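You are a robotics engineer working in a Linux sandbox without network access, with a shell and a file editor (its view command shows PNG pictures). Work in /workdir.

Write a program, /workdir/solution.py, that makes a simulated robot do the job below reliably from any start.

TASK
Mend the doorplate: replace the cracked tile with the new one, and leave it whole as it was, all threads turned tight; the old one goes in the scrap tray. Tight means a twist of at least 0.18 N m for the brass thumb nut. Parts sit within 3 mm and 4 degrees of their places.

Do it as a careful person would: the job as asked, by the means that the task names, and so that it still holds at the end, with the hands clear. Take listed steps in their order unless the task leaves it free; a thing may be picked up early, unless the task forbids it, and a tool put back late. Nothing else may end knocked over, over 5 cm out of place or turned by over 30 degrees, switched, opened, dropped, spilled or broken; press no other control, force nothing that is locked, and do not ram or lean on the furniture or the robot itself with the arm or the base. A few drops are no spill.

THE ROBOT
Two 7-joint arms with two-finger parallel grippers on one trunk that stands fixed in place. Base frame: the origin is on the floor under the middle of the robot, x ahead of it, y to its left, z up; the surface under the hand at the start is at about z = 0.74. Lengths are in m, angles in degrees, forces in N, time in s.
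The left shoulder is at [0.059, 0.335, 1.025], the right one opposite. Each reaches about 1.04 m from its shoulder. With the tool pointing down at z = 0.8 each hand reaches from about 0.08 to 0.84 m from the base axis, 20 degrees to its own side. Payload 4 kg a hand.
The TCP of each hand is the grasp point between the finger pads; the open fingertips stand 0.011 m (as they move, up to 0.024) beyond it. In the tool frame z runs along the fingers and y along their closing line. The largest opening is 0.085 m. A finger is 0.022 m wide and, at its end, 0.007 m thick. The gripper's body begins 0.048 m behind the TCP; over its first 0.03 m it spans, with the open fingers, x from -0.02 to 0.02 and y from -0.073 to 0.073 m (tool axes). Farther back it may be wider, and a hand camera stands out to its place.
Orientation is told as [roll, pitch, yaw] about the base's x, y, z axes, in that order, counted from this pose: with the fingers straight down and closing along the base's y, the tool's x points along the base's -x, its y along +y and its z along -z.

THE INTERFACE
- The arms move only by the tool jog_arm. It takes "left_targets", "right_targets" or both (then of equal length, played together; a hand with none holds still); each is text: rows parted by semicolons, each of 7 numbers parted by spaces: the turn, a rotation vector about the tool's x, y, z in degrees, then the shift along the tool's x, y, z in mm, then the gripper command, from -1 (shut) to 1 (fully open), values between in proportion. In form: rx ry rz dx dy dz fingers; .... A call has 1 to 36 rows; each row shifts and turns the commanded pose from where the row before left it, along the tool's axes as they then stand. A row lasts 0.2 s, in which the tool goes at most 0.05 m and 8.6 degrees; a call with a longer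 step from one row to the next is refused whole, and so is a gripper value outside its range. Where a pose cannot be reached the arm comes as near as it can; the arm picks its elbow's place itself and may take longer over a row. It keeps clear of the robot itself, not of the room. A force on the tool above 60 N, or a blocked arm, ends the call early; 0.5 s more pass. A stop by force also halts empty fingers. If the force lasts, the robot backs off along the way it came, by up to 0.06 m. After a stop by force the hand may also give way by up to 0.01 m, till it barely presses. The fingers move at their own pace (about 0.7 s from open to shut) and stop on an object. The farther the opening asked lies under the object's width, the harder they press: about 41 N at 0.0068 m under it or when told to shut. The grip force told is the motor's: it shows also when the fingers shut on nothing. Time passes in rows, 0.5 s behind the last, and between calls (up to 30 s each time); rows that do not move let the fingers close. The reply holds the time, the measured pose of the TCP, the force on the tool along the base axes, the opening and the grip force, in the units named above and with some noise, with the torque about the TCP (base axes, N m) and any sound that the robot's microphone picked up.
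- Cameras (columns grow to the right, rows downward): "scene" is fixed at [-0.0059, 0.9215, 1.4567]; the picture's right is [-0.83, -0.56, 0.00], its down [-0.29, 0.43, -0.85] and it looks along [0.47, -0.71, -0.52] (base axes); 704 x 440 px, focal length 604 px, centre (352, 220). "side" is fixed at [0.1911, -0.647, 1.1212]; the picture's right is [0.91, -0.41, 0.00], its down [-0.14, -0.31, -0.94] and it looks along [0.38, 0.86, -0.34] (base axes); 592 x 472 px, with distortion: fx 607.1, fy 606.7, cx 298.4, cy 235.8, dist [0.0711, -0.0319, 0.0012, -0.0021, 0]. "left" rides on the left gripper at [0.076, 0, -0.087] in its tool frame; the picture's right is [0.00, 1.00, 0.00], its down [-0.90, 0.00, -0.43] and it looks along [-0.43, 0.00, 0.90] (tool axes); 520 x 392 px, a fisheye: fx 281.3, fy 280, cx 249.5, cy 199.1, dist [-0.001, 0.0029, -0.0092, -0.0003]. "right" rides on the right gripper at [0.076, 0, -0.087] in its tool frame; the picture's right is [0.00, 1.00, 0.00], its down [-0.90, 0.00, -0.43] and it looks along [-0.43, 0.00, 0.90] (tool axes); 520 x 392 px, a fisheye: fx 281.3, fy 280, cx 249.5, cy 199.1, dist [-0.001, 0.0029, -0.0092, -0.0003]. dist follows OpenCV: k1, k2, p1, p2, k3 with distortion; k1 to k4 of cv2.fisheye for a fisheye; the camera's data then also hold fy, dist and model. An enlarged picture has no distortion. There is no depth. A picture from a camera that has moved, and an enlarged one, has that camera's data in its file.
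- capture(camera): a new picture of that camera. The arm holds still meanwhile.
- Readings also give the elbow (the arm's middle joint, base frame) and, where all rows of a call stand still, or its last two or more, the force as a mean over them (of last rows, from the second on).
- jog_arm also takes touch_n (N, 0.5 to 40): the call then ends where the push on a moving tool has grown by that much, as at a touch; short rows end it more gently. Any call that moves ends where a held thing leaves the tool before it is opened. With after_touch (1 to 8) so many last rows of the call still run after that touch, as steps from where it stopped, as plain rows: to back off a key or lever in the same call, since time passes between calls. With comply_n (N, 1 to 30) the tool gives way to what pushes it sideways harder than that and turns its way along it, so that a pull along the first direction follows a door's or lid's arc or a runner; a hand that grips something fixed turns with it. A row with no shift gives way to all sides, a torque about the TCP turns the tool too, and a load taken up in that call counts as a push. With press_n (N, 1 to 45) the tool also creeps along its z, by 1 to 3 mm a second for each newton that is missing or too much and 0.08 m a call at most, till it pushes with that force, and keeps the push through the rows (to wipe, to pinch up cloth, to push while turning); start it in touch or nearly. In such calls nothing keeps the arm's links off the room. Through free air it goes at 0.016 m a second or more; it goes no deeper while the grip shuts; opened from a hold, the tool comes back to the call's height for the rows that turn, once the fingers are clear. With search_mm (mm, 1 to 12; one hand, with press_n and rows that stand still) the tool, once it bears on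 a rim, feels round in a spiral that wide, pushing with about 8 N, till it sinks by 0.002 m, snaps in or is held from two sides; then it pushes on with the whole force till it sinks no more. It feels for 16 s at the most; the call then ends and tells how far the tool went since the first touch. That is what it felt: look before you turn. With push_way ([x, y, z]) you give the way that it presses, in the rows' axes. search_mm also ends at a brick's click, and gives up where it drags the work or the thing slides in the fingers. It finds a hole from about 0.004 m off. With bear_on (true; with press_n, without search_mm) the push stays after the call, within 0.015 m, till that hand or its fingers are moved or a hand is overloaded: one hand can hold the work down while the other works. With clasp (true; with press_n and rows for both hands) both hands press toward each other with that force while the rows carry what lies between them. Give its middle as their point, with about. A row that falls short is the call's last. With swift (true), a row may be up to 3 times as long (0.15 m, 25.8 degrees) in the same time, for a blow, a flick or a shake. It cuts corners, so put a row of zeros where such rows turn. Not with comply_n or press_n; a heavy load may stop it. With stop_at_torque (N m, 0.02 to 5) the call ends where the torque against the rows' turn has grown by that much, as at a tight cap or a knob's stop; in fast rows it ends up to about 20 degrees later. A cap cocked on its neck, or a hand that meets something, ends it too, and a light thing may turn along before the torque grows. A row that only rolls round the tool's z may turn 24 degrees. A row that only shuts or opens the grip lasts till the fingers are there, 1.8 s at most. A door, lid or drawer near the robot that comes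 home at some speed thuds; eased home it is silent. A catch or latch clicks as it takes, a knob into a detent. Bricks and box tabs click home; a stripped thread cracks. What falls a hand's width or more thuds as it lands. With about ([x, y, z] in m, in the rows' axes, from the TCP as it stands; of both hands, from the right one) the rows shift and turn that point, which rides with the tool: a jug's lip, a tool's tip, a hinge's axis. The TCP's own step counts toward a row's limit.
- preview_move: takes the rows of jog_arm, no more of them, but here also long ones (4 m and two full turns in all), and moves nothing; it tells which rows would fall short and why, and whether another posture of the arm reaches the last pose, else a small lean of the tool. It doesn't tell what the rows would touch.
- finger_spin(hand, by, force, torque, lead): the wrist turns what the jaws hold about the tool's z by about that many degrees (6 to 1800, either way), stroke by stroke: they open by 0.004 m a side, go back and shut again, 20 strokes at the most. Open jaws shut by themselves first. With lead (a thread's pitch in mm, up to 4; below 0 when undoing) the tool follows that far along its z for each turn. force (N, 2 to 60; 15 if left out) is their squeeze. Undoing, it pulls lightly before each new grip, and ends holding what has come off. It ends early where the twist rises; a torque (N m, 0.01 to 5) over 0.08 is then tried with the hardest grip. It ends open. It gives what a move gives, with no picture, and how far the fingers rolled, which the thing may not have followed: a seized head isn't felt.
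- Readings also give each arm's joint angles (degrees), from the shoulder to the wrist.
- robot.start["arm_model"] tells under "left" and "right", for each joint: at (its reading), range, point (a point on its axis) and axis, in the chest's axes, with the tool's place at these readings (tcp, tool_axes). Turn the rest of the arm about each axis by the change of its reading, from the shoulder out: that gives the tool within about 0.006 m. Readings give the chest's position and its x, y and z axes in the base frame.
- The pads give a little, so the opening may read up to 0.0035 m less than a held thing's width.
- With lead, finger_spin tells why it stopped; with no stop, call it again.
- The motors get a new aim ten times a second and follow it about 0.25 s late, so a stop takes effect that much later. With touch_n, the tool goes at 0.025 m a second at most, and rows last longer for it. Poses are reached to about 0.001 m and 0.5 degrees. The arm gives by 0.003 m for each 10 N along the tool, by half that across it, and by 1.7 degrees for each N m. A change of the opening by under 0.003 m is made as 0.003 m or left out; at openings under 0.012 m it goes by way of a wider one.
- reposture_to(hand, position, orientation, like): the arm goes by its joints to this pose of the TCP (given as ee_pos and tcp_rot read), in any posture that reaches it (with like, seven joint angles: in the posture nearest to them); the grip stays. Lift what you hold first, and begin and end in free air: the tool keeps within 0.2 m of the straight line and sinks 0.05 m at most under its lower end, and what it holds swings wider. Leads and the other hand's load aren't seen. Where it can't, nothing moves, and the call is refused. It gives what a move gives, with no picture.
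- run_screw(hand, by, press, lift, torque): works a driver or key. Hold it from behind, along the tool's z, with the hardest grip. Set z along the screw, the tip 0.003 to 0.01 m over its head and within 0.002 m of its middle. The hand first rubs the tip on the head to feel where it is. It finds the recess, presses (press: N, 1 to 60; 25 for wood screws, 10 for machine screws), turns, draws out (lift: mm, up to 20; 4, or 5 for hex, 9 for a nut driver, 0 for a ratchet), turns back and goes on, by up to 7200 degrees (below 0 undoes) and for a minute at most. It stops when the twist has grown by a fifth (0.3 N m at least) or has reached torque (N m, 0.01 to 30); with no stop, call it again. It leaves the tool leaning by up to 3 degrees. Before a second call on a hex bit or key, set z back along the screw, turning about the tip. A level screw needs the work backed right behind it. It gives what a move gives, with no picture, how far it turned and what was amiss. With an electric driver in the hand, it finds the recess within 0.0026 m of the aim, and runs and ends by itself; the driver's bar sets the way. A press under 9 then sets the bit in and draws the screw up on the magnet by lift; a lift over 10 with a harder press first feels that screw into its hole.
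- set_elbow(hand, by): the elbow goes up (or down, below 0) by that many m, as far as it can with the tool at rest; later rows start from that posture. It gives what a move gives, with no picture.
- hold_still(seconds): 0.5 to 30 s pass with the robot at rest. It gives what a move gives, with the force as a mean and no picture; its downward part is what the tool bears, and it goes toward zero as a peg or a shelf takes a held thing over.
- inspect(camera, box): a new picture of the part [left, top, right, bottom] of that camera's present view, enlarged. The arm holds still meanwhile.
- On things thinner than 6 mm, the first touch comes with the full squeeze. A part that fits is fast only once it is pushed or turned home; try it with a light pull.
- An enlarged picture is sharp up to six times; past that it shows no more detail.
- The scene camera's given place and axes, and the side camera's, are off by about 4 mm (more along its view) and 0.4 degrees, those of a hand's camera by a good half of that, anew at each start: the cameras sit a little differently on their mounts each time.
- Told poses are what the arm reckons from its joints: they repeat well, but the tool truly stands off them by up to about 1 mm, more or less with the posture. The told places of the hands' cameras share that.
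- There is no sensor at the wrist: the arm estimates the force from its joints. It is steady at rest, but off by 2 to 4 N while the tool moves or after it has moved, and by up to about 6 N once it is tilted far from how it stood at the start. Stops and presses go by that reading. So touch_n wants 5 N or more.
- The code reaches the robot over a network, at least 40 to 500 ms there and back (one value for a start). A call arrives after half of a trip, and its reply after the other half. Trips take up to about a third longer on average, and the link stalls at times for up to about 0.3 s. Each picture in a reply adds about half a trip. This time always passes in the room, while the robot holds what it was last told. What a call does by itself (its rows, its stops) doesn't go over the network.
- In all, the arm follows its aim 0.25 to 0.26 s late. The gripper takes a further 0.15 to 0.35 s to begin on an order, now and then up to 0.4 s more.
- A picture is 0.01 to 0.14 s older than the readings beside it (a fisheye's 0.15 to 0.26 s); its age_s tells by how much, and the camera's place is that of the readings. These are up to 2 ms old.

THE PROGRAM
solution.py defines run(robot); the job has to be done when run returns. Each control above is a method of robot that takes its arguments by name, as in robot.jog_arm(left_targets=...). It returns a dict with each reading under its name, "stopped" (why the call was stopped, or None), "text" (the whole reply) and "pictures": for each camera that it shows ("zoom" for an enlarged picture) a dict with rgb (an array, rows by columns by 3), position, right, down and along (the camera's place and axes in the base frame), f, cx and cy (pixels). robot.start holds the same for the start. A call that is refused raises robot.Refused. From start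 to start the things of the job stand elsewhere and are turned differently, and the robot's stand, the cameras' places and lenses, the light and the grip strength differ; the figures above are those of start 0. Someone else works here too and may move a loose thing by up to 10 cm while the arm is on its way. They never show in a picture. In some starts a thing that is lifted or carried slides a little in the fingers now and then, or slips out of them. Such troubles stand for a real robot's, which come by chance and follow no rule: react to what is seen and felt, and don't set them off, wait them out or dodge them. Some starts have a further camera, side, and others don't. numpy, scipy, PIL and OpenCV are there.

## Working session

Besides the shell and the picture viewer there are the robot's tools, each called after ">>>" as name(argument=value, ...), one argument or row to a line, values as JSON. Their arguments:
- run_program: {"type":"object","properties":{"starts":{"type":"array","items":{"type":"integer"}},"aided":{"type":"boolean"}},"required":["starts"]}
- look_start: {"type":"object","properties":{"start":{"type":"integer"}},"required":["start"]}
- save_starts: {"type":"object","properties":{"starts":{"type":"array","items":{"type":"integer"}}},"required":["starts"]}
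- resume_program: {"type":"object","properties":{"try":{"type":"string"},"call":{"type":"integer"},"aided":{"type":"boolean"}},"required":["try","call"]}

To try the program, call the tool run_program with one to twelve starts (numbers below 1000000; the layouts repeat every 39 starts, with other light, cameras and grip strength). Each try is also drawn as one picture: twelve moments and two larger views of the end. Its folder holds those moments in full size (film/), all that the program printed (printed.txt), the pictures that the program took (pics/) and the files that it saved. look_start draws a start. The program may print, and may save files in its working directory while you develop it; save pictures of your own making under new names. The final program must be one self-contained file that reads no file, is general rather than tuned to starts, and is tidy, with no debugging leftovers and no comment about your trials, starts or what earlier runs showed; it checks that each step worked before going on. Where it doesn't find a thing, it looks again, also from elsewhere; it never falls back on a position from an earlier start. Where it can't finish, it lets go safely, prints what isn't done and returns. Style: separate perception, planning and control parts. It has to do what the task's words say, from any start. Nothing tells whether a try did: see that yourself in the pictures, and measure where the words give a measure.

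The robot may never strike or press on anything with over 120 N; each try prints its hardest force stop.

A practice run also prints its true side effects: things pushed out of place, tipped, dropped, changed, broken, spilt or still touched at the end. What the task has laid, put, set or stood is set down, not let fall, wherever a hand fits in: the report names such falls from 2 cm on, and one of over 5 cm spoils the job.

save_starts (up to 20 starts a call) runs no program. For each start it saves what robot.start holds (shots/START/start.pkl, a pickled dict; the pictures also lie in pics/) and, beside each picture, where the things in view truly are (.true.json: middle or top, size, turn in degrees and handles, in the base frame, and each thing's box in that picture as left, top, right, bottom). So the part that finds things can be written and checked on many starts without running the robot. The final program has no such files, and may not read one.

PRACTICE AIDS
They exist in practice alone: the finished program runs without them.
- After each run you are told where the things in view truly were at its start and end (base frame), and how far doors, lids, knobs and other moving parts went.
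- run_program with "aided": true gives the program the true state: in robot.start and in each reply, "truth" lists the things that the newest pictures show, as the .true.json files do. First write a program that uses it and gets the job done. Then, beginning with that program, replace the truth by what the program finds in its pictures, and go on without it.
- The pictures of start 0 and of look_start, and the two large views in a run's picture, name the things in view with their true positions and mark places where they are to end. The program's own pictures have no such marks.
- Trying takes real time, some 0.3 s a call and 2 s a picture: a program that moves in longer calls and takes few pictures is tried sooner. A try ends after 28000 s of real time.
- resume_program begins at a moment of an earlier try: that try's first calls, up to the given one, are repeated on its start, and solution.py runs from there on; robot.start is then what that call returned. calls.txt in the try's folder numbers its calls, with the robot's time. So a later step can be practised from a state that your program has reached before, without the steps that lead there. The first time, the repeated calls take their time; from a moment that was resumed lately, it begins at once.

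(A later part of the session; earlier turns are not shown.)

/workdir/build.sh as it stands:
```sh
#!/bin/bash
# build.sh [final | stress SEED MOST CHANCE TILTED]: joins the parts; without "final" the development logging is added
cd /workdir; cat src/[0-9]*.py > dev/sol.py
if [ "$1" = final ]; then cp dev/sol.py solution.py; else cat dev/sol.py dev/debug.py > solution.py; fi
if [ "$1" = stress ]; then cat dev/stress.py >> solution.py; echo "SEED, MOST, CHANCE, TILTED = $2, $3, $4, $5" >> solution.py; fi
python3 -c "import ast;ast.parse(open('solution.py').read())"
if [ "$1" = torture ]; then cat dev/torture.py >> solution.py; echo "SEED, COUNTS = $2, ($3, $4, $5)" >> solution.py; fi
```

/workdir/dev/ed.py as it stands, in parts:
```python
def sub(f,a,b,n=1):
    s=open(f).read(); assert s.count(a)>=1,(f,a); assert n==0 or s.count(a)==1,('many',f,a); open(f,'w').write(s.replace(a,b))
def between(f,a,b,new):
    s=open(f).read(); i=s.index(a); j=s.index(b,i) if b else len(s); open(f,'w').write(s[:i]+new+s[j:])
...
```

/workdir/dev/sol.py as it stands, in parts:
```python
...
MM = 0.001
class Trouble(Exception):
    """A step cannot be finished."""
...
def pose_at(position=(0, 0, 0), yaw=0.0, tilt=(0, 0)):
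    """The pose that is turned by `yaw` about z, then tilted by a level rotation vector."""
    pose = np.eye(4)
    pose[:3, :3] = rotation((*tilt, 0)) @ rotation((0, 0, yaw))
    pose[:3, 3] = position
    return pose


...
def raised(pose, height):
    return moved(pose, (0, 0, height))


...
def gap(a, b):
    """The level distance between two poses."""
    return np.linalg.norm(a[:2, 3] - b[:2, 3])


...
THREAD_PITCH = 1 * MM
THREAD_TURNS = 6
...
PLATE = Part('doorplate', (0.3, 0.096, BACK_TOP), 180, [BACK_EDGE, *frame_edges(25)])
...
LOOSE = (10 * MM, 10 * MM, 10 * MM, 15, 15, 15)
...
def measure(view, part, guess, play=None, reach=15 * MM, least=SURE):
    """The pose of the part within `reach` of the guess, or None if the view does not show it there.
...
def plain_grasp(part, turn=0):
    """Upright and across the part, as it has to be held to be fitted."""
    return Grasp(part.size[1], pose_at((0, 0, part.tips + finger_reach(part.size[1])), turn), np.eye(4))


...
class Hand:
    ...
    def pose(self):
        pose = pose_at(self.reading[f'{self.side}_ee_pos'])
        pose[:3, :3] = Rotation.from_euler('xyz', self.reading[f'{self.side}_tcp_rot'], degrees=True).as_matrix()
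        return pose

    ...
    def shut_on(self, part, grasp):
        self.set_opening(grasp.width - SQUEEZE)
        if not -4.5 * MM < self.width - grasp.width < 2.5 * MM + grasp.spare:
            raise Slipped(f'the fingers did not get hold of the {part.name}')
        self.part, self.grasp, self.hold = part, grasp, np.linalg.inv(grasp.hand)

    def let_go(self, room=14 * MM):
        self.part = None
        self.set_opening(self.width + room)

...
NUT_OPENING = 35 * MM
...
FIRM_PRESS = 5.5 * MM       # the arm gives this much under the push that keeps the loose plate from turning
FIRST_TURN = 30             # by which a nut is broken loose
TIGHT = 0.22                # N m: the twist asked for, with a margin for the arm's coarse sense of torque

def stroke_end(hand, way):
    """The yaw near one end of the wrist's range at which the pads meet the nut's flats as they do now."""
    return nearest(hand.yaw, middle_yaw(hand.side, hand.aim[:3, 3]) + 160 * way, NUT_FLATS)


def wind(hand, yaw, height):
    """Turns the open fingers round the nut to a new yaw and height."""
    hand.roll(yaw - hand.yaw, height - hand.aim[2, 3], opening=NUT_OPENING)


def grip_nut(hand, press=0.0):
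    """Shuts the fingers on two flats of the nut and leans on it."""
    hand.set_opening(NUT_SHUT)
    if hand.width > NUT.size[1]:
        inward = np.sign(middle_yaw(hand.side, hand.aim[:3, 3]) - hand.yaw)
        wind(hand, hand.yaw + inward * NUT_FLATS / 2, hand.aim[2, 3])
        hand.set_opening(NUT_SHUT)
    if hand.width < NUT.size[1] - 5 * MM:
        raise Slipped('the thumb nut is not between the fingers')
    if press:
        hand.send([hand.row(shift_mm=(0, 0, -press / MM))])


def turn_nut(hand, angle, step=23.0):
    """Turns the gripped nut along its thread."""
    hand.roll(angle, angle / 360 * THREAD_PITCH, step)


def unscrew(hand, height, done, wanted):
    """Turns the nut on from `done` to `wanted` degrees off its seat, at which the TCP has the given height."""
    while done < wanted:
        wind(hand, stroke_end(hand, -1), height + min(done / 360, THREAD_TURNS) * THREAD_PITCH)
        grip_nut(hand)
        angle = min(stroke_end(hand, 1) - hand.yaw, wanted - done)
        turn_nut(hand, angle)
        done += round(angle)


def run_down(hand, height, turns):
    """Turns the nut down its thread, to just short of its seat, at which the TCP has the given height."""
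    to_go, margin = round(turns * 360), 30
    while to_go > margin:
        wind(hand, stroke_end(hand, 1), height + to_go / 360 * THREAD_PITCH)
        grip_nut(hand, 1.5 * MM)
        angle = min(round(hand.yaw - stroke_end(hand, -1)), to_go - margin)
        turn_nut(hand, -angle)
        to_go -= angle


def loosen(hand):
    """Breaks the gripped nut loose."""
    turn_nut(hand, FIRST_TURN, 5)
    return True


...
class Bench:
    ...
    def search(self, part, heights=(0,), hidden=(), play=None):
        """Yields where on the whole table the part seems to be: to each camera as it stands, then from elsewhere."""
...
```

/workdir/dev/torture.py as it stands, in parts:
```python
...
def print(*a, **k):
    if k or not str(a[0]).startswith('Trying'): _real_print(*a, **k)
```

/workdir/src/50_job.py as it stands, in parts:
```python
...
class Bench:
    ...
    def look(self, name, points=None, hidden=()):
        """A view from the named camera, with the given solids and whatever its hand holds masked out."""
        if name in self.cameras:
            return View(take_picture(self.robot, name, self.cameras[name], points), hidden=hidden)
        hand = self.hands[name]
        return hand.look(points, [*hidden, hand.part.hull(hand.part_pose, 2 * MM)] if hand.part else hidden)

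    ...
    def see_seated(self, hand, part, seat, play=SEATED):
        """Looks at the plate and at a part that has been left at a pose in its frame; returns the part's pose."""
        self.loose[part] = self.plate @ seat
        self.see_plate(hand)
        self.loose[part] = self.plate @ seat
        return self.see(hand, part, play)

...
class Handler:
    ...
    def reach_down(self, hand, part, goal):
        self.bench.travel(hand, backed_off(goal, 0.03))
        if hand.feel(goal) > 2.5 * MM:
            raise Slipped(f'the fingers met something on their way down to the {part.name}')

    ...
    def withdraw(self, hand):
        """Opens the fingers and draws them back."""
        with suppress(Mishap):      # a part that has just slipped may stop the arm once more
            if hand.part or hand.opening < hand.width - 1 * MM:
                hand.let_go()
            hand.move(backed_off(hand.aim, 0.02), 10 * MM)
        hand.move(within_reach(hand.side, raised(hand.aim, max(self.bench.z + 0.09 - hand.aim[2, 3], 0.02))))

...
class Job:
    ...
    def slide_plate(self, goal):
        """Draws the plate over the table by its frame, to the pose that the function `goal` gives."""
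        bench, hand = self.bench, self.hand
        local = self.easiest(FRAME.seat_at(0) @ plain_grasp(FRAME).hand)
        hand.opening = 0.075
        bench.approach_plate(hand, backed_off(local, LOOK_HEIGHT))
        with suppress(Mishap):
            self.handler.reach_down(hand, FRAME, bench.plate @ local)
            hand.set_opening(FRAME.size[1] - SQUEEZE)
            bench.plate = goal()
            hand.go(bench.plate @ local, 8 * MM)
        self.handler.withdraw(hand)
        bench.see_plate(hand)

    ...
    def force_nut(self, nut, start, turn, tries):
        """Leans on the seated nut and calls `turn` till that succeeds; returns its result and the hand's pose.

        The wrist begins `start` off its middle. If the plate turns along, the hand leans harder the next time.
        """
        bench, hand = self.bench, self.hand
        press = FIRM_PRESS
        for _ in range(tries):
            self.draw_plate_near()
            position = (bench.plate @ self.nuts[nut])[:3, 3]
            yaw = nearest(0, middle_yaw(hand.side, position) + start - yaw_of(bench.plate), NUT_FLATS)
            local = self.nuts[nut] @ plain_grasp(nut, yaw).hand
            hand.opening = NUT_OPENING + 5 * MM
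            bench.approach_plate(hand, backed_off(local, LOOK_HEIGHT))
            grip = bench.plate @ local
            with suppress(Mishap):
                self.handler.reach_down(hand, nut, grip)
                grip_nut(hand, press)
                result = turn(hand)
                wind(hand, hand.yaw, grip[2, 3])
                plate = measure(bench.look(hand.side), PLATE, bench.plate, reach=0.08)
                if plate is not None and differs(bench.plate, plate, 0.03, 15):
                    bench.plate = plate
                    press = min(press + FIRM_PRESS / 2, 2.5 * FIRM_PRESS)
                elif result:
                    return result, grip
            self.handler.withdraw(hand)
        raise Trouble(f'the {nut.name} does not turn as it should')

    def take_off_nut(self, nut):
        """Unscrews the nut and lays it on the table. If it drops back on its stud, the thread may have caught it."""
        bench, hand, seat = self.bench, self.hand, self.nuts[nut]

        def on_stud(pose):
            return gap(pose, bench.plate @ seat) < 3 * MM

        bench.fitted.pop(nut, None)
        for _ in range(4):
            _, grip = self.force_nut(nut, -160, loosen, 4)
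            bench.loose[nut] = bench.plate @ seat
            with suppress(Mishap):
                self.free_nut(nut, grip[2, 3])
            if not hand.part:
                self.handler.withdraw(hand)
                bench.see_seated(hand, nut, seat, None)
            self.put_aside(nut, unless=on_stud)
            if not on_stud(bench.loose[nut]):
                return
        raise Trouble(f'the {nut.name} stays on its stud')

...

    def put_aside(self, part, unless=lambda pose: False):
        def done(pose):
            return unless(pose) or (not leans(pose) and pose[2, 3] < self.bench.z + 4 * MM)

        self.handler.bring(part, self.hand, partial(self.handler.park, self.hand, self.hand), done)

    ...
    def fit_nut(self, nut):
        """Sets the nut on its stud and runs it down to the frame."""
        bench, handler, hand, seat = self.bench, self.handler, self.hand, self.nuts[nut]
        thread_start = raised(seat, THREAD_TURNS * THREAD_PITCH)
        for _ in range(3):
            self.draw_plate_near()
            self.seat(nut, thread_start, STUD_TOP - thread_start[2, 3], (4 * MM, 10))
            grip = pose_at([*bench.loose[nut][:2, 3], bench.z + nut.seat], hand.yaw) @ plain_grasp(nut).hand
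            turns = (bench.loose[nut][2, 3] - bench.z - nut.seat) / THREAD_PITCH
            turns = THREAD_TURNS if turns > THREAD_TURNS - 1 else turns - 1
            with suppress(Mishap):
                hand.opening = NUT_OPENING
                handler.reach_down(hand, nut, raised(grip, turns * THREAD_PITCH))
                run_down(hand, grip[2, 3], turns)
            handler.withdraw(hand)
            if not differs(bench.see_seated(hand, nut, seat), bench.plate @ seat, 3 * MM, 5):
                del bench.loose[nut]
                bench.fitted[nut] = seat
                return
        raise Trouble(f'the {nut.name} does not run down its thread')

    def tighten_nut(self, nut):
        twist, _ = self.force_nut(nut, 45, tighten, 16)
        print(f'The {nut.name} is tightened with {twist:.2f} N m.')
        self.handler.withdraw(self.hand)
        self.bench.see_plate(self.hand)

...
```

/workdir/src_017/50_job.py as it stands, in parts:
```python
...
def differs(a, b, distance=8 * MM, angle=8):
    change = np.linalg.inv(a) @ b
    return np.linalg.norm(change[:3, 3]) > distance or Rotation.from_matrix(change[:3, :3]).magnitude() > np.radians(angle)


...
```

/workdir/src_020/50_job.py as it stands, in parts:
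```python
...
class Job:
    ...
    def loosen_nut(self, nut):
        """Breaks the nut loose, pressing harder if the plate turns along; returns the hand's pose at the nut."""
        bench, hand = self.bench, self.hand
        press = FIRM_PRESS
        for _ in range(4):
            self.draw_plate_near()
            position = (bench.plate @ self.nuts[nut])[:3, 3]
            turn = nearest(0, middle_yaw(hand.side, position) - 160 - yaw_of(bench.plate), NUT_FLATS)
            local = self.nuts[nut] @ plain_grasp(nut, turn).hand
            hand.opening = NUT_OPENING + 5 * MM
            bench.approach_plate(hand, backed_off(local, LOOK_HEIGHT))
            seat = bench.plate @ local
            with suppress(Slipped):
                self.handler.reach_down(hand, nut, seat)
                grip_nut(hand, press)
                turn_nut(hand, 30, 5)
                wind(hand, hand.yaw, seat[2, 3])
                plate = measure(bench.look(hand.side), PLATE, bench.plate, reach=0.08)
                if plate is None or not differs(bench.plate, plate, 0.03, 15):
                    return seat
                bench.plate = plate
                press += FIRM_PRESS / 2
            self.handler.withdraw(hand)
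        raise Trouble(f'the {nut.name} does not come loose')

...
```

View /tmp/m.png

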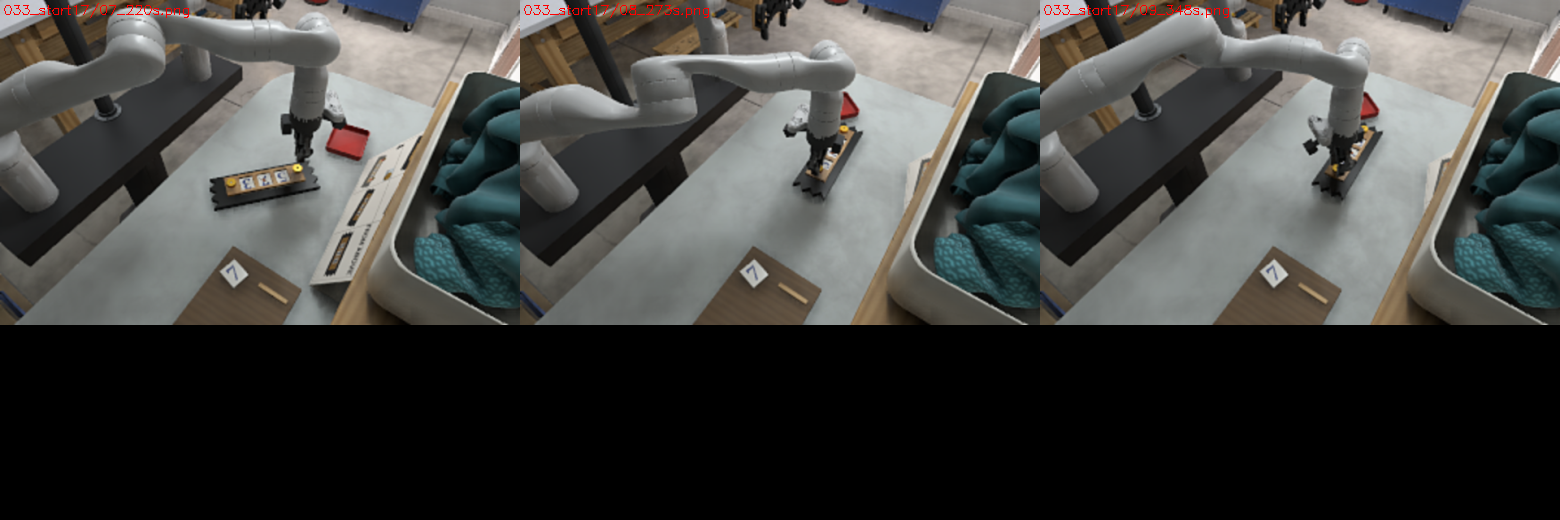

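```bash
cd /workdir; grep "see left\|TRUTH" runs/033_start17/log.txt | head -3 | cut -c1-200; sed -n 103,120p runs/033_start17/calls.txt; python3 - <<'E'
import json,glob
f=sorted(glob.glob('shots/17/**/*.true.json',recursive=True))
print(f[:2]); print(open(f[0]).read()[:1500])
E
cat > solution.py <<'E'
import numpy as np
np.set_printoptions(precision=1, suppress=True, linewidth=200)
def run(robot):
    def tell(tag, r):
        t = robot.capture(camera='right')['truth']
        t = t['things'] if isinstance(t, dict) else t
        s = ' | '.join('%s %s turn %s tilt %s' % (x['name'][:9], np.array(x['centre']) * 1000, x.get('turn'), x.get('tilt')) for x in t if 'centre' in x and ('nut' in x['name'] or 'door' in x['name']) and x['centre'][1] > 0)
        print(tag, 'z%.1f w%.1f F%s T%.2f' % (r['right_ee_pos'][2] * 1000, r['right_grip_width'] * 1000, np.array(r['right_ft_force']), r['right_ft_torque'][2]), s)
    g = 2 * 0.017 / 0.085 - 1
    def go(*rows): return robot.jog_arm(right_targets=';'.join('0 0 %f 0 0 %f %f' % (-a, -up, f) for a, up, f in rows))
    tell('start', robot.hold_still(seconds=0.5))
    tell('shut', go((0, 0, g)))
    for k in range(4):
        tell('lift', go((0, 2, g), (0, 2, g)))
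E
```

```text
 224.8 c102   see left thumb nut mid [604.  104.  786.5] low 779.0 up[ 0.  0. 10.] foot y-111.2 t[-0.  0.]   TRUTH brass t err [ 0.  -0.   0.5] tilt 0
 372.0 c155   see left thumb nut mid [528.5 158.6 747.2] low 739.7 up[ 0.  0. 10.] foot y-64.8 t[-0.  0.]   TRUTH brass t err [ 0.5 -0.4  0.2] tilt 0
103 232.4 s jog_arm
104 233.5 s hold_still
105 233.5 s inspect
106 234.6 s jog_arm
107 238.3 s jog_arm
108 240.2 s jog_arm
109 240.9 s jog_arm
110 242.9 s jog_arm
111 245.0 s jog_arm
112 246.1 s hold_still
113 246.1 s capture
114 247.3 s jog_arm
115 248.9 s jog_arm
116 250.4 s jog_arm
117 252.3 s jog_arm
118 258.2 s jog_arm
119 265.3 s jog_arm
120 267.0 s jog_arm
['shots/17/pics/000_left.true.json', 'shots/17/pics/000_right.true.json']
{"time_s": 0.0, "things": [{"name": "doorplate back", "centre": [0.542, 0.039, 0.762], "size": [0.3, 0.096, 0.044], "yaw": -134.0, "tilt": 0, "foot_top_z": [0.74, 0.784], "box": [32, 87, 188, 241]}, {"name": "new tile", "centre": [0.624, -0.214, 0.754], "size": [0.044, 0.05, 0.013], "yaw": 76.0, "tilt": 0, "foot_top_z": [0.748, 0.761], "box": [6, 205, 26, 231]}, {"name": "number five tile", "centre": [0.576, 0.075, 0.758], "size": [0.044, 0.05, 0.013], "yaw": -134.0, "tilt": 0, "foot_top_z": [0.752, 0.765], "box": [106, 179, 140, 216]}, {"name": "number three tile", "centre": [0.508, 0.004, 0.758], "size": [0.044, 0.05, 0.013], "yaw": -134.0, "tilt": 0, "foot_top_z": [0.752, 0.765], "box": [64, 141, 97, 178]}, {"name": "tile frame", "centre": [0.542, 0.039, 0.769], "size": [0.214, 0.058, 0.008], "yaw": -134.0, "tilt": 0, "foot_top_z": [0.765, 0.773], "box": [44, 119, 158, 236]}, {"name": "brass thumb nut", "centre": [0.605, 0.105, 0.78], "size": [0.026, 0.026, 0.015], "yaw": -134.0, "tilt": 0, "foot_top_z": [0.773, 0.788], "box":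 [127, 214, 145, 231]}, {"name": "brass thumb nut", "centre": [0.478, -0.026, 0.78], "size": [0.026, 0.026, 0.015], "yaw": -134.0, "tilt": 0, "foot_top_z": [0.773, 0.788], "box": [45, 141, 62, 159]}, {"name": "cracked tile", "centre": [0.542, 0.039, 0.758], "size": [0.044, 0.05, 0.013], "yaw": -134.0, "tilt": 0, "foot_top_z": [0.752, 0.765], "box": [84, 160, 118, 197]}, {"name": "scrap tray", "top": [0.667, 0.311, 0.744], "size": [0.114, 0.104], "yaw"
```

>>> resume_program(
  try="033_start17",
  call=107,
  aided=true,
)

```text
start 17: the program ran to its end; ended at 246 s after 12 calls; force stops 0; side effects: tiled nut is still touched; picture: runs/034_start17/film.png
truly, at the start (base frame, m): doorplate back middle [0.542, 0.039, 0.762], turned -134.0 degrees; new tile middle [0.624, -0.214, 0.754], turned 76.0 degrees; number five tile middle [0.576, 0.075, 0.758], turned -134.0 degrees; number three tile middle [0.508, 0.004, 0.758], turned -134.0 degrees; tile frame middle [0.542, 0.039, 0.769], turned -134.0 degrees; brass thumb nut middle [0.605, 0.105, 0.78], turned -134.0 degrees; brass thumb nut middle [0.478, -0.026, 0.78], turned -134.0 degrees; cracked tile middle [0.542, 0.039, 0.758], turned -134.0 degrees; scrap tray top [0.667, 0.311, 0.744], turned -81.0 degrees; tile board middle [0.673, -0.297, 0.748], turned -90.0 degrees; scrap tray middle [0.667, 0.311, 0.752], turned -81.0 degrees; doorplate leaflet middle [0.857, 0.077, 0.873], turned -86.0 degrees
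truly, at the end (base frame, m): doorplate back middle [0.542, 0.037, 0.762], turned -133.0 degrees; new tile middle [0.624, -0.214, 0.754], turned 76.0 degrees; number five tile middle [0.576, 0.073, 0.758], turned -133.0 degrees; number three tile middle [0.509, 0.001, 0.758], turned -133.0 degrees; tile frame middle [0.542, 0.037, 0.769], turned -133.0 degrees; brass thumb nut middle [0.604, 0.104, 0.802], turned 116.0 degrees; brass thumb nut middle [0.481, -0.03, 0.78], turned -133.0 degrees; cracked tile middle [0.542, 0.037, 0.758], turned -133.0 degrees; scrap tray top [0.667, 0.311, 0.744], turned -81.0 degrees; scrap tray middle [0.667, 0.311, 0.752], turned -81.0 degrees; doorplate leaflet middle [0.857, 0.077, 0.873], turned -86.0 degrees; tile board middle [0.673, -0.297, 0.748], turned -90.0 degrees
start z802.8 w40.0 F[-0.4 -0.2  1.9] T-0.06 doorplate [543.  37. 762.] turn None tilt 0 | brass thu [604. 104. 786.] turn None tilt 0 | doorplate [857.  77. 873.] turn None tilt 0
shut z802.9 w24.0 F[-0.2 -0.1  1.9] T0.02 doorplate [543.  37. 762.] turn None tilt 0 | brass thu [604. 104. 786.] turn None tilt 0 | doorplate [857.  77. 873.] turn None tilt 0
lift z806.4 w24.0 F[-1.4 -0.2  1. ] T0.06 doorplate [542.  37. 762.] turn None tilt 0 | brass thu [605. 105. 791.] turn None tilt 0 | doorplate [857.  77. 873.] turn None tilt 0
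lift z810.2 w24.0 F[-0.4 -1.1  0. ] T0.16 doorplate [542.  37. 762.] turn None tilt 0 | brass thu [604. 104. 794.] turn None tilt 0 | doorplate [857.  77. 873.] turn None tilt 0
lift z814.5 w24.0 F[-1.3 -0.6 -0.1] T0.12 doorplate [542.  37. 762.] turn None tilt 0 | brass thu [604. 104. 798.] turn None tilt 0 | doorplate [857.  77. 873.] turn None tilt 0
lift z818.6 w24.0 F[-2.5 -0.6  0.6] T-0.07 doorplate [542.  37. 762.] turn None tilt 0 | brass thu [604. 104. 802.] turn None tilt 0 | doorplate [857.  77. 873.] turn None tilt 0
```

```bash
cd /workdir; cat > /tmp/exp_head.py <<'E'
import numpy as np
np.set_printoptions(precision=1, suppress=True, linewidth=200)
def run(robot):
    def tell(tag, r):
        t = robot.capture(camera='scene')['truth']
        t = t['things'] if isinstance(t, dict) else t
        s = ' | '.join('%s %s y%s t%s' % (x['name'][:5], np.array(x['centre']) * 1000, x.get('yaw'), x.get('tilt')) for x in t if 'centre' in x and ('nut' in x['name'] or 'back' in x['name']) and x['centre'][1] > 0)
        print(tag, 'z%.1f w%.1f Fz%.1f T%.2f' % (r['right_ee_pos'][2] * 1000, r['right_grip_width'] * 1000, r['right_ft_force'][2], r['right_ft_torque'][2]), s)
    g = 2 * 0.017 / 0.085 - 1; o = 2 * 0.035 / 0.085 - 1
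    def go(*rows): return robot.jog_arm(right_targets=';'.join('0 0 %f 0 0 %f %f' % (-a, -up, f) for a, up, f in rows))
    tell('start', robot.hold_still(seconds=0.5))
E
cp /tmp/exp_head.py solution.py; cat >> solution.py <<'E'
    tell('turn', go((15, 0, g), (15, 0.1, g)))
    tell('turn', go((15, 0, g), (15, 0.1, g)))
    tell('pull.5', go((0, 0.5, g)))
    tell('turn', go((15, 0, g), (15, 0.1, g)))
    tell('pull.5', go((0, 0.5, g)))
    tell('turn', go((15, 0, g), (15, 0.1, g)))
    tell('pull1', go((0, 1, g)))
    tell('turn', go((15, 0, g), (15, 0.1, g)))
    tell('lift', go((0, 4, g), (0, 4, g)))
E
```

```text
(no output)
```

>>> resume_program(
  try="033_start17",
  call=117,
  aided=true,
)

```text
start 17: the program ran to its end; ended at 265 s after 20 calls; force stops 0; side effects: tiled nut is still touched; picture: runs/035_start17/film.png
truly, at the start (base frame, m): doorplate back middle [0.542, 0.039, 0.762], turned -134.0 degrees; new tile middle [0.624, -0.214, 0.754], turned 76.0 degrees; number five tile middle [0.576, 0.075, 0.758], turned -134.0 degrees; number three tile middle [0.508, 0.004, 0.758], turned -134.0 degrees; tile frame middle [0.542, 0.039, 0.769], turned -134.0 degrees; brass thumb nut middle [0.605, 0.105, 0.78], turned -134.0 degrees; brass thumb nut middle [0.478, -0.026, 0.78], turned -134.0 degrees; cracked tile middle [0.542, 0.039, 0.758], turned -134.0 degrees; scrap tray top [0.667, 0.311, 0.744], turned -81.0 degrees; tile board middle [0.673, -0.297, 0.748], turned -90.0 degrees; scrap tray middle [0.667, 0.311, 0.752], turned -81.0 degrees; doorplate leaflet middle [0.857, 0.077, 0.873], turned -86.0 degrees
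truly, at the end (base frame, m): doorplate back middle [0.605, 0.012, 0.762], turned -88.0 degrees; new tile middle [0.624, -0.214, 0.754], turned 76.0 degrees; number five tile middle [0.603, 0.06, 0.758], turned -88.0 degrees; number three tile middle [0.606, -0.037, 0.758], turned -88.0 degrees; tile frame middle [0.605, 0.012, 0.769], turned -88.0 degrees; brass thumb nut middle [0.603, 0.102, 0.797], turned -107.0 degrees; brass thumb nut middle [0.607, -0.079, 0.78], turned -88.0 degrees; cracked tile middle [0.605, 0.012, 0.758], turned -88.0 degrees; scrap tray top [0.667, 0.311, 0.744], turned -81.0 degrees; scrap tray middle [0.667, 0.311, 0.752], turned -81.0 degrees; doorplate leaflet middle [0.857, 0.077, 0.873], turned -86.0 degrees; tile board middle [0.673, -0.297, 0.748], turned -90.0 degrees
start z802.3 w24.4 Fz1.3 T0.01 doorp [542.  38. 762.] y-132.0 t0 | brass [603. 105. 786.] y119.0 t0
turn z802.2 w25.6 Fz0.2 T-0.02 doorp [564.  22. 762.] y-115.0 t0 | brass [603. 105. 786.] y135.0 t0
turn z802.1 w26.0 Fz0.0 T-0.01 doorp [604.  14. 762.] y-88.0 t0 | brass [601. 105. 786.] y163.0 t0
pull.5 z803.4 w26.0 Fz-0.2 T-0.04 doorp [604.  14. 762.] y-88.0 t0 | brass [602. 104. 790.] y163.0 t0
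turn z803.7 w26.0 Fz-1.8 T0.31 doorp [605.  12. 762.] y-88.0 t0 | brass [602. 103. 788.] y-167.0 t0
pull.5 z804.2 w26.0 Fz-1.7 T0.30 doorp [605.  12. 762.] y-88.0 t0 | brass [602. 103. 788.] y-167.0 t0
turn z803.7 w26.0 Fz-1.2 T0.09 doorp [604.  12. 762.] y-88.0 t0 | brass [602. 103. 788.] y-137.0 t0
pull1 z804.9 w26.0 Fz-1.4 T0.03 doorp [604.  12. 762.] y-88.0 t0 | brass [602. 103. 789.] y-137.0 t0
turn z805.0 w26.0 Fz1.7 T0.04 doorp [605.  12. 762.] y-88.0 t0 | brass [602. 103. 789.] y-107.0 t0
lift z813.1 w26.0 Fz-0.2 T-0.13 doorp [605.  12. 762.] y-88.0 t0 | brass [603. 102. 797.] y-107.0 t0
```

```bash
cd /workdir; cat > dev/t40.py <<'E'
import glob,re,numpy as np
out=[]
for f in sorted(glob.glob('runs/0[12]*/log.txt')+glob.glob('runs/03[0-2]*/log.txt')):
    L=open(f).read().split('\n'); state=0
    for l in L:
        if re.search(r'  turn 30 ',l): state=1; a=None
        m=re.search(r'fit doorplate (\d\.\d+) \[\s*(\S+)\s+(\S+)\s+(\S+?)\s*\] y(\S+)',l)
        if state==1 and m and float(m[1])>0.6: a=[float(x) for x in m.groups()[1:]]; state=2
        elif state==2 and '  shut ' in l: state=3
        elif state==3 and m and float(m[1])>0.5:
            b=[float(x) for x in m.groups()[1:]]; out.append((b[3]-a[3],np.hypot(b[0]-a[0],b[1]-a[1]),f[5:-8])); state=0
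        elif state==3 and 'FAILED' in l: out.append((99,0,f[5:-8])); state=0
d=np.array([o[0] for o in out]); print(len(d),np.percentile(d,[0,5,25,50,75,95,100]))
print(sorted(out,key=lambda o:-abs(o[0]))[:12])
E
python3 dev/t40.py
```

```text
139 [-1.1   0.    0.3   0.7   1.1   2.41 99.  ]
[(99, 0, '020_start63'), (99, 0, '027_start24'), (99, 0, '027_start6'), (99, 0, '032_start21'), (2.799999999999997, np.float64(3.70135110466433), '024_start7'), (2.5, np.float64(4.178516483155215), '020_start27'), (2.5, np.float64(2.785677655436819), '032_start5'), (2.3999999999999915, np.float64(3.0232432915662204), '024_start5'), (2.200000000000003, np.float64(2.8284271247461903), '027_start11'), (2.200000000000003, np.float64(2.9832867780352346), '032_start18'), (2.0999999999999943, np.float64(2.8425340807103523), '027_start3'), (2.0, np.float64(3.3421549934136947), '024_start14')]
```

```bash
cd /workdir; cat dev/ed.py; cat > /tmp/e.py <<'E'
import sys; sys.path.insert(0,'dev')
from ed import *
sub(C,'''FIRST_TURN = 30             # by which a nut is broken loose
''','''LIGHT_PULL = 1.2 * MM       # and this much under the pull that frees a nut from the end of its thread
''')
sub(C,'''    """Shuts the fingers on two flats of the nut and leans on it."""''','''    """Shuts the fingers on two flats of the nut and leans on it, or pulls if `press` is below 0."""''')
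between(C,'def unscrew(','def run_down(','''def unscrew(hand, height, turns, wanted):
    """Turns the nut on from `turns` to `wanted` turns off its seat, at which the TCP has the given height."""
    done, wanted = round(turns * 360), round(wanted * 360)
    while done < wanted:
        wind(hand, stroke_end(hand, -1), height + min(done / 360, THREAD_TURNS) * THREAD_PITCH)
        grip_nut(hand, -LIGHT_PULL)
        angle = min(round(stroke_end(hand, 1) - hand.yaw), wanted - done)
        turn_nut(hand, angle)
        done += angle


''')
sub(C,"turn_nut(hand, FIRST_TURN, 5)","turn_nut(hand, 30, 5)")
sub(J,'''calls `turn` till that succeeds; returns its result and the hand's pose.''','''calls `turn` till that succeeds; returns its result.''')
sub(J,"return result, grip","return result")
sub(J,"twist, _ = self.force_nut","twist = self.force_nut")
between(J,'    def take_off_nut(','    def put_aside(','''    def straddle(self, nut):
        """Lowers the open fingers round a nut that is on its stud.

        Returns the height that the TCP would have with the nut on its seat, and by how many turns it is off that.
        """
        bench, hand = self.bench, self.hand
        x, y, z = bench.loose[nut][:3, 3]
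        grip = pose_at((x, y, bench.z + nut.seat), hand.yaw) @ plain_grasp(nut).hand
        turns = (z - bench.z - nut.seat) / THREAD_PITCH
        turns = THREAD_TURNS if turns > THREAD_TURNS - 1 else max(turns - 1, 0)
        hand.opening = NUT_OPENING
        self.handler.reach_down(hand, nut, raised(grip, turns * THREAD_PITCH))
        return grip[2, 3], turns

    def take_off_nut(self, nut):
        """Unscrews the nut and lays it on the table. If it drops back on its stud, the thread may catch it again."""
        bench, hand, seat = self.bench, self.hand, self.nuts[nut]

        def on_stud(pose):
            return not hand.part and gap(pose, bench.plate @ seat) < 3 * MM

        if nut in bench.fitted:
            self.force_nut(nut, -160, loosen, 4)
            bench.loose[nut] = bench.plate @ bench.fitted.pop(nut)
        for _ in range(5):
            if on_stud(bench.loose[nut]):
                with suppress(Mishap):
                    self.free_nut(nut)
            if not hand.part:
                self.handler.withdraw(hand)
                bench.see_seated(hand, nut, seat, None)
            self.put_aside(nut, unless=on_stud)
            if not on_stud(bench.loose[nut]):
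                return
        raise Trouble(f'the {nut.name} stays on its stud')

    def free_nut(self, nut):
        """Undoes the loose nut and lifts it off its stud, unless the plate comes up with it."""
        bench, hand = self.bench, self.hand
        height, turns = self.straddle(nut)
        for wanted in THREAD_TURNS + np.array([0.75, 2, 4]):
            unscrew(hand, height, turns, wanted)
            hand.shut_on(nut, plain_grasp(nut))
            hand.go(raised(hand.aim, 0.015), 4 * MM)
            plate = measure(bench.look(hand.side), PLATE, bench.plate, LOOSE)
            if plate is None or (plate @ self.nuts[nut])[2, 3] < bench.z + nut.seat + 5 * MM:
                return
            hand.go(raised(hand.aim, -0.015), 4 * MM)
            hand.let_go()
            turns = wanted
        raise Trouble(f'the {nut.name} does not come off its stud')

''')
between(J,'''            grip = pose_at([*bench.loose[nut][:2, 3], bench.z + nut.seat], hand.yaw)''','''            handler.withdraw(hand)
            if not differs(bench.see_seated''','''            with suppress(Mishap):
                run_down(hand, *self.straddle(nut))
''')
E
python3 /tmp/e.py; grep -n "def fit_nut" -A18 src/50_job.py; awk 'length>120' src/*.py; ./build.sh stress 1 0 0 -1
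```

```text
def sub(f,a,b,n=1):
    s=open(f).read(); assert s.count(a)>=1,(f,a); assert n==0 or s.count(a)==1,('many',f,a); open(f,'w').write(s.replace(a,b))
def between(f,a,b,new):
    s=open(f).read(); i=s.index(a); j=s.index(b,i) if b else len(s); open(f,'w').write(s[:i]+new+s[j:])
H='src/00_head.py';P='src/10_parts.py'; Q='src/20_perception.py'; L='src/30_planning.py'; C='src/40_control.py'; J='src/50_job.py'; D='dev/debug.py'
602:    def fit_nut(self, nut):
603-        """Sets the nut on its stud and runs it down to the frame."""
604-        bench, handler, hand, seat = self.bench, self.handler, self.hand, self.nuts[nut]
605-        thread_start = raised(seat, THREAD_TURNS * THREAD_PITCH)
606-        for _ in range(3):
607-            self.draw_plate_near()
608-            self.seat(nut, thread_start, STUD_TOP - thread_start[2, 3], (4 * MM, 10))
609-            with suppress(Mishap):
610-                run_down(hand, *self.straddle(nut))
611-            handler.withdraw(hand)
612-            if not differs(bench.see_seated(hand, nut, seat), bench.plate @ seat, 3 * MM, 5):
613-                del bench.loose[nut]
614-                bench.fitted[nut] = seat
615-                return
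616-        raise Trouble(f'the {nut.name} does not run down its thread')
617-
618-    def tighten_nut(self, nut):
619-        twist = self.force_nut(nut, 45, tighten, 16)
620-        print(f'The {nut.name} is tightened with {twist:.2f} N m.')
```

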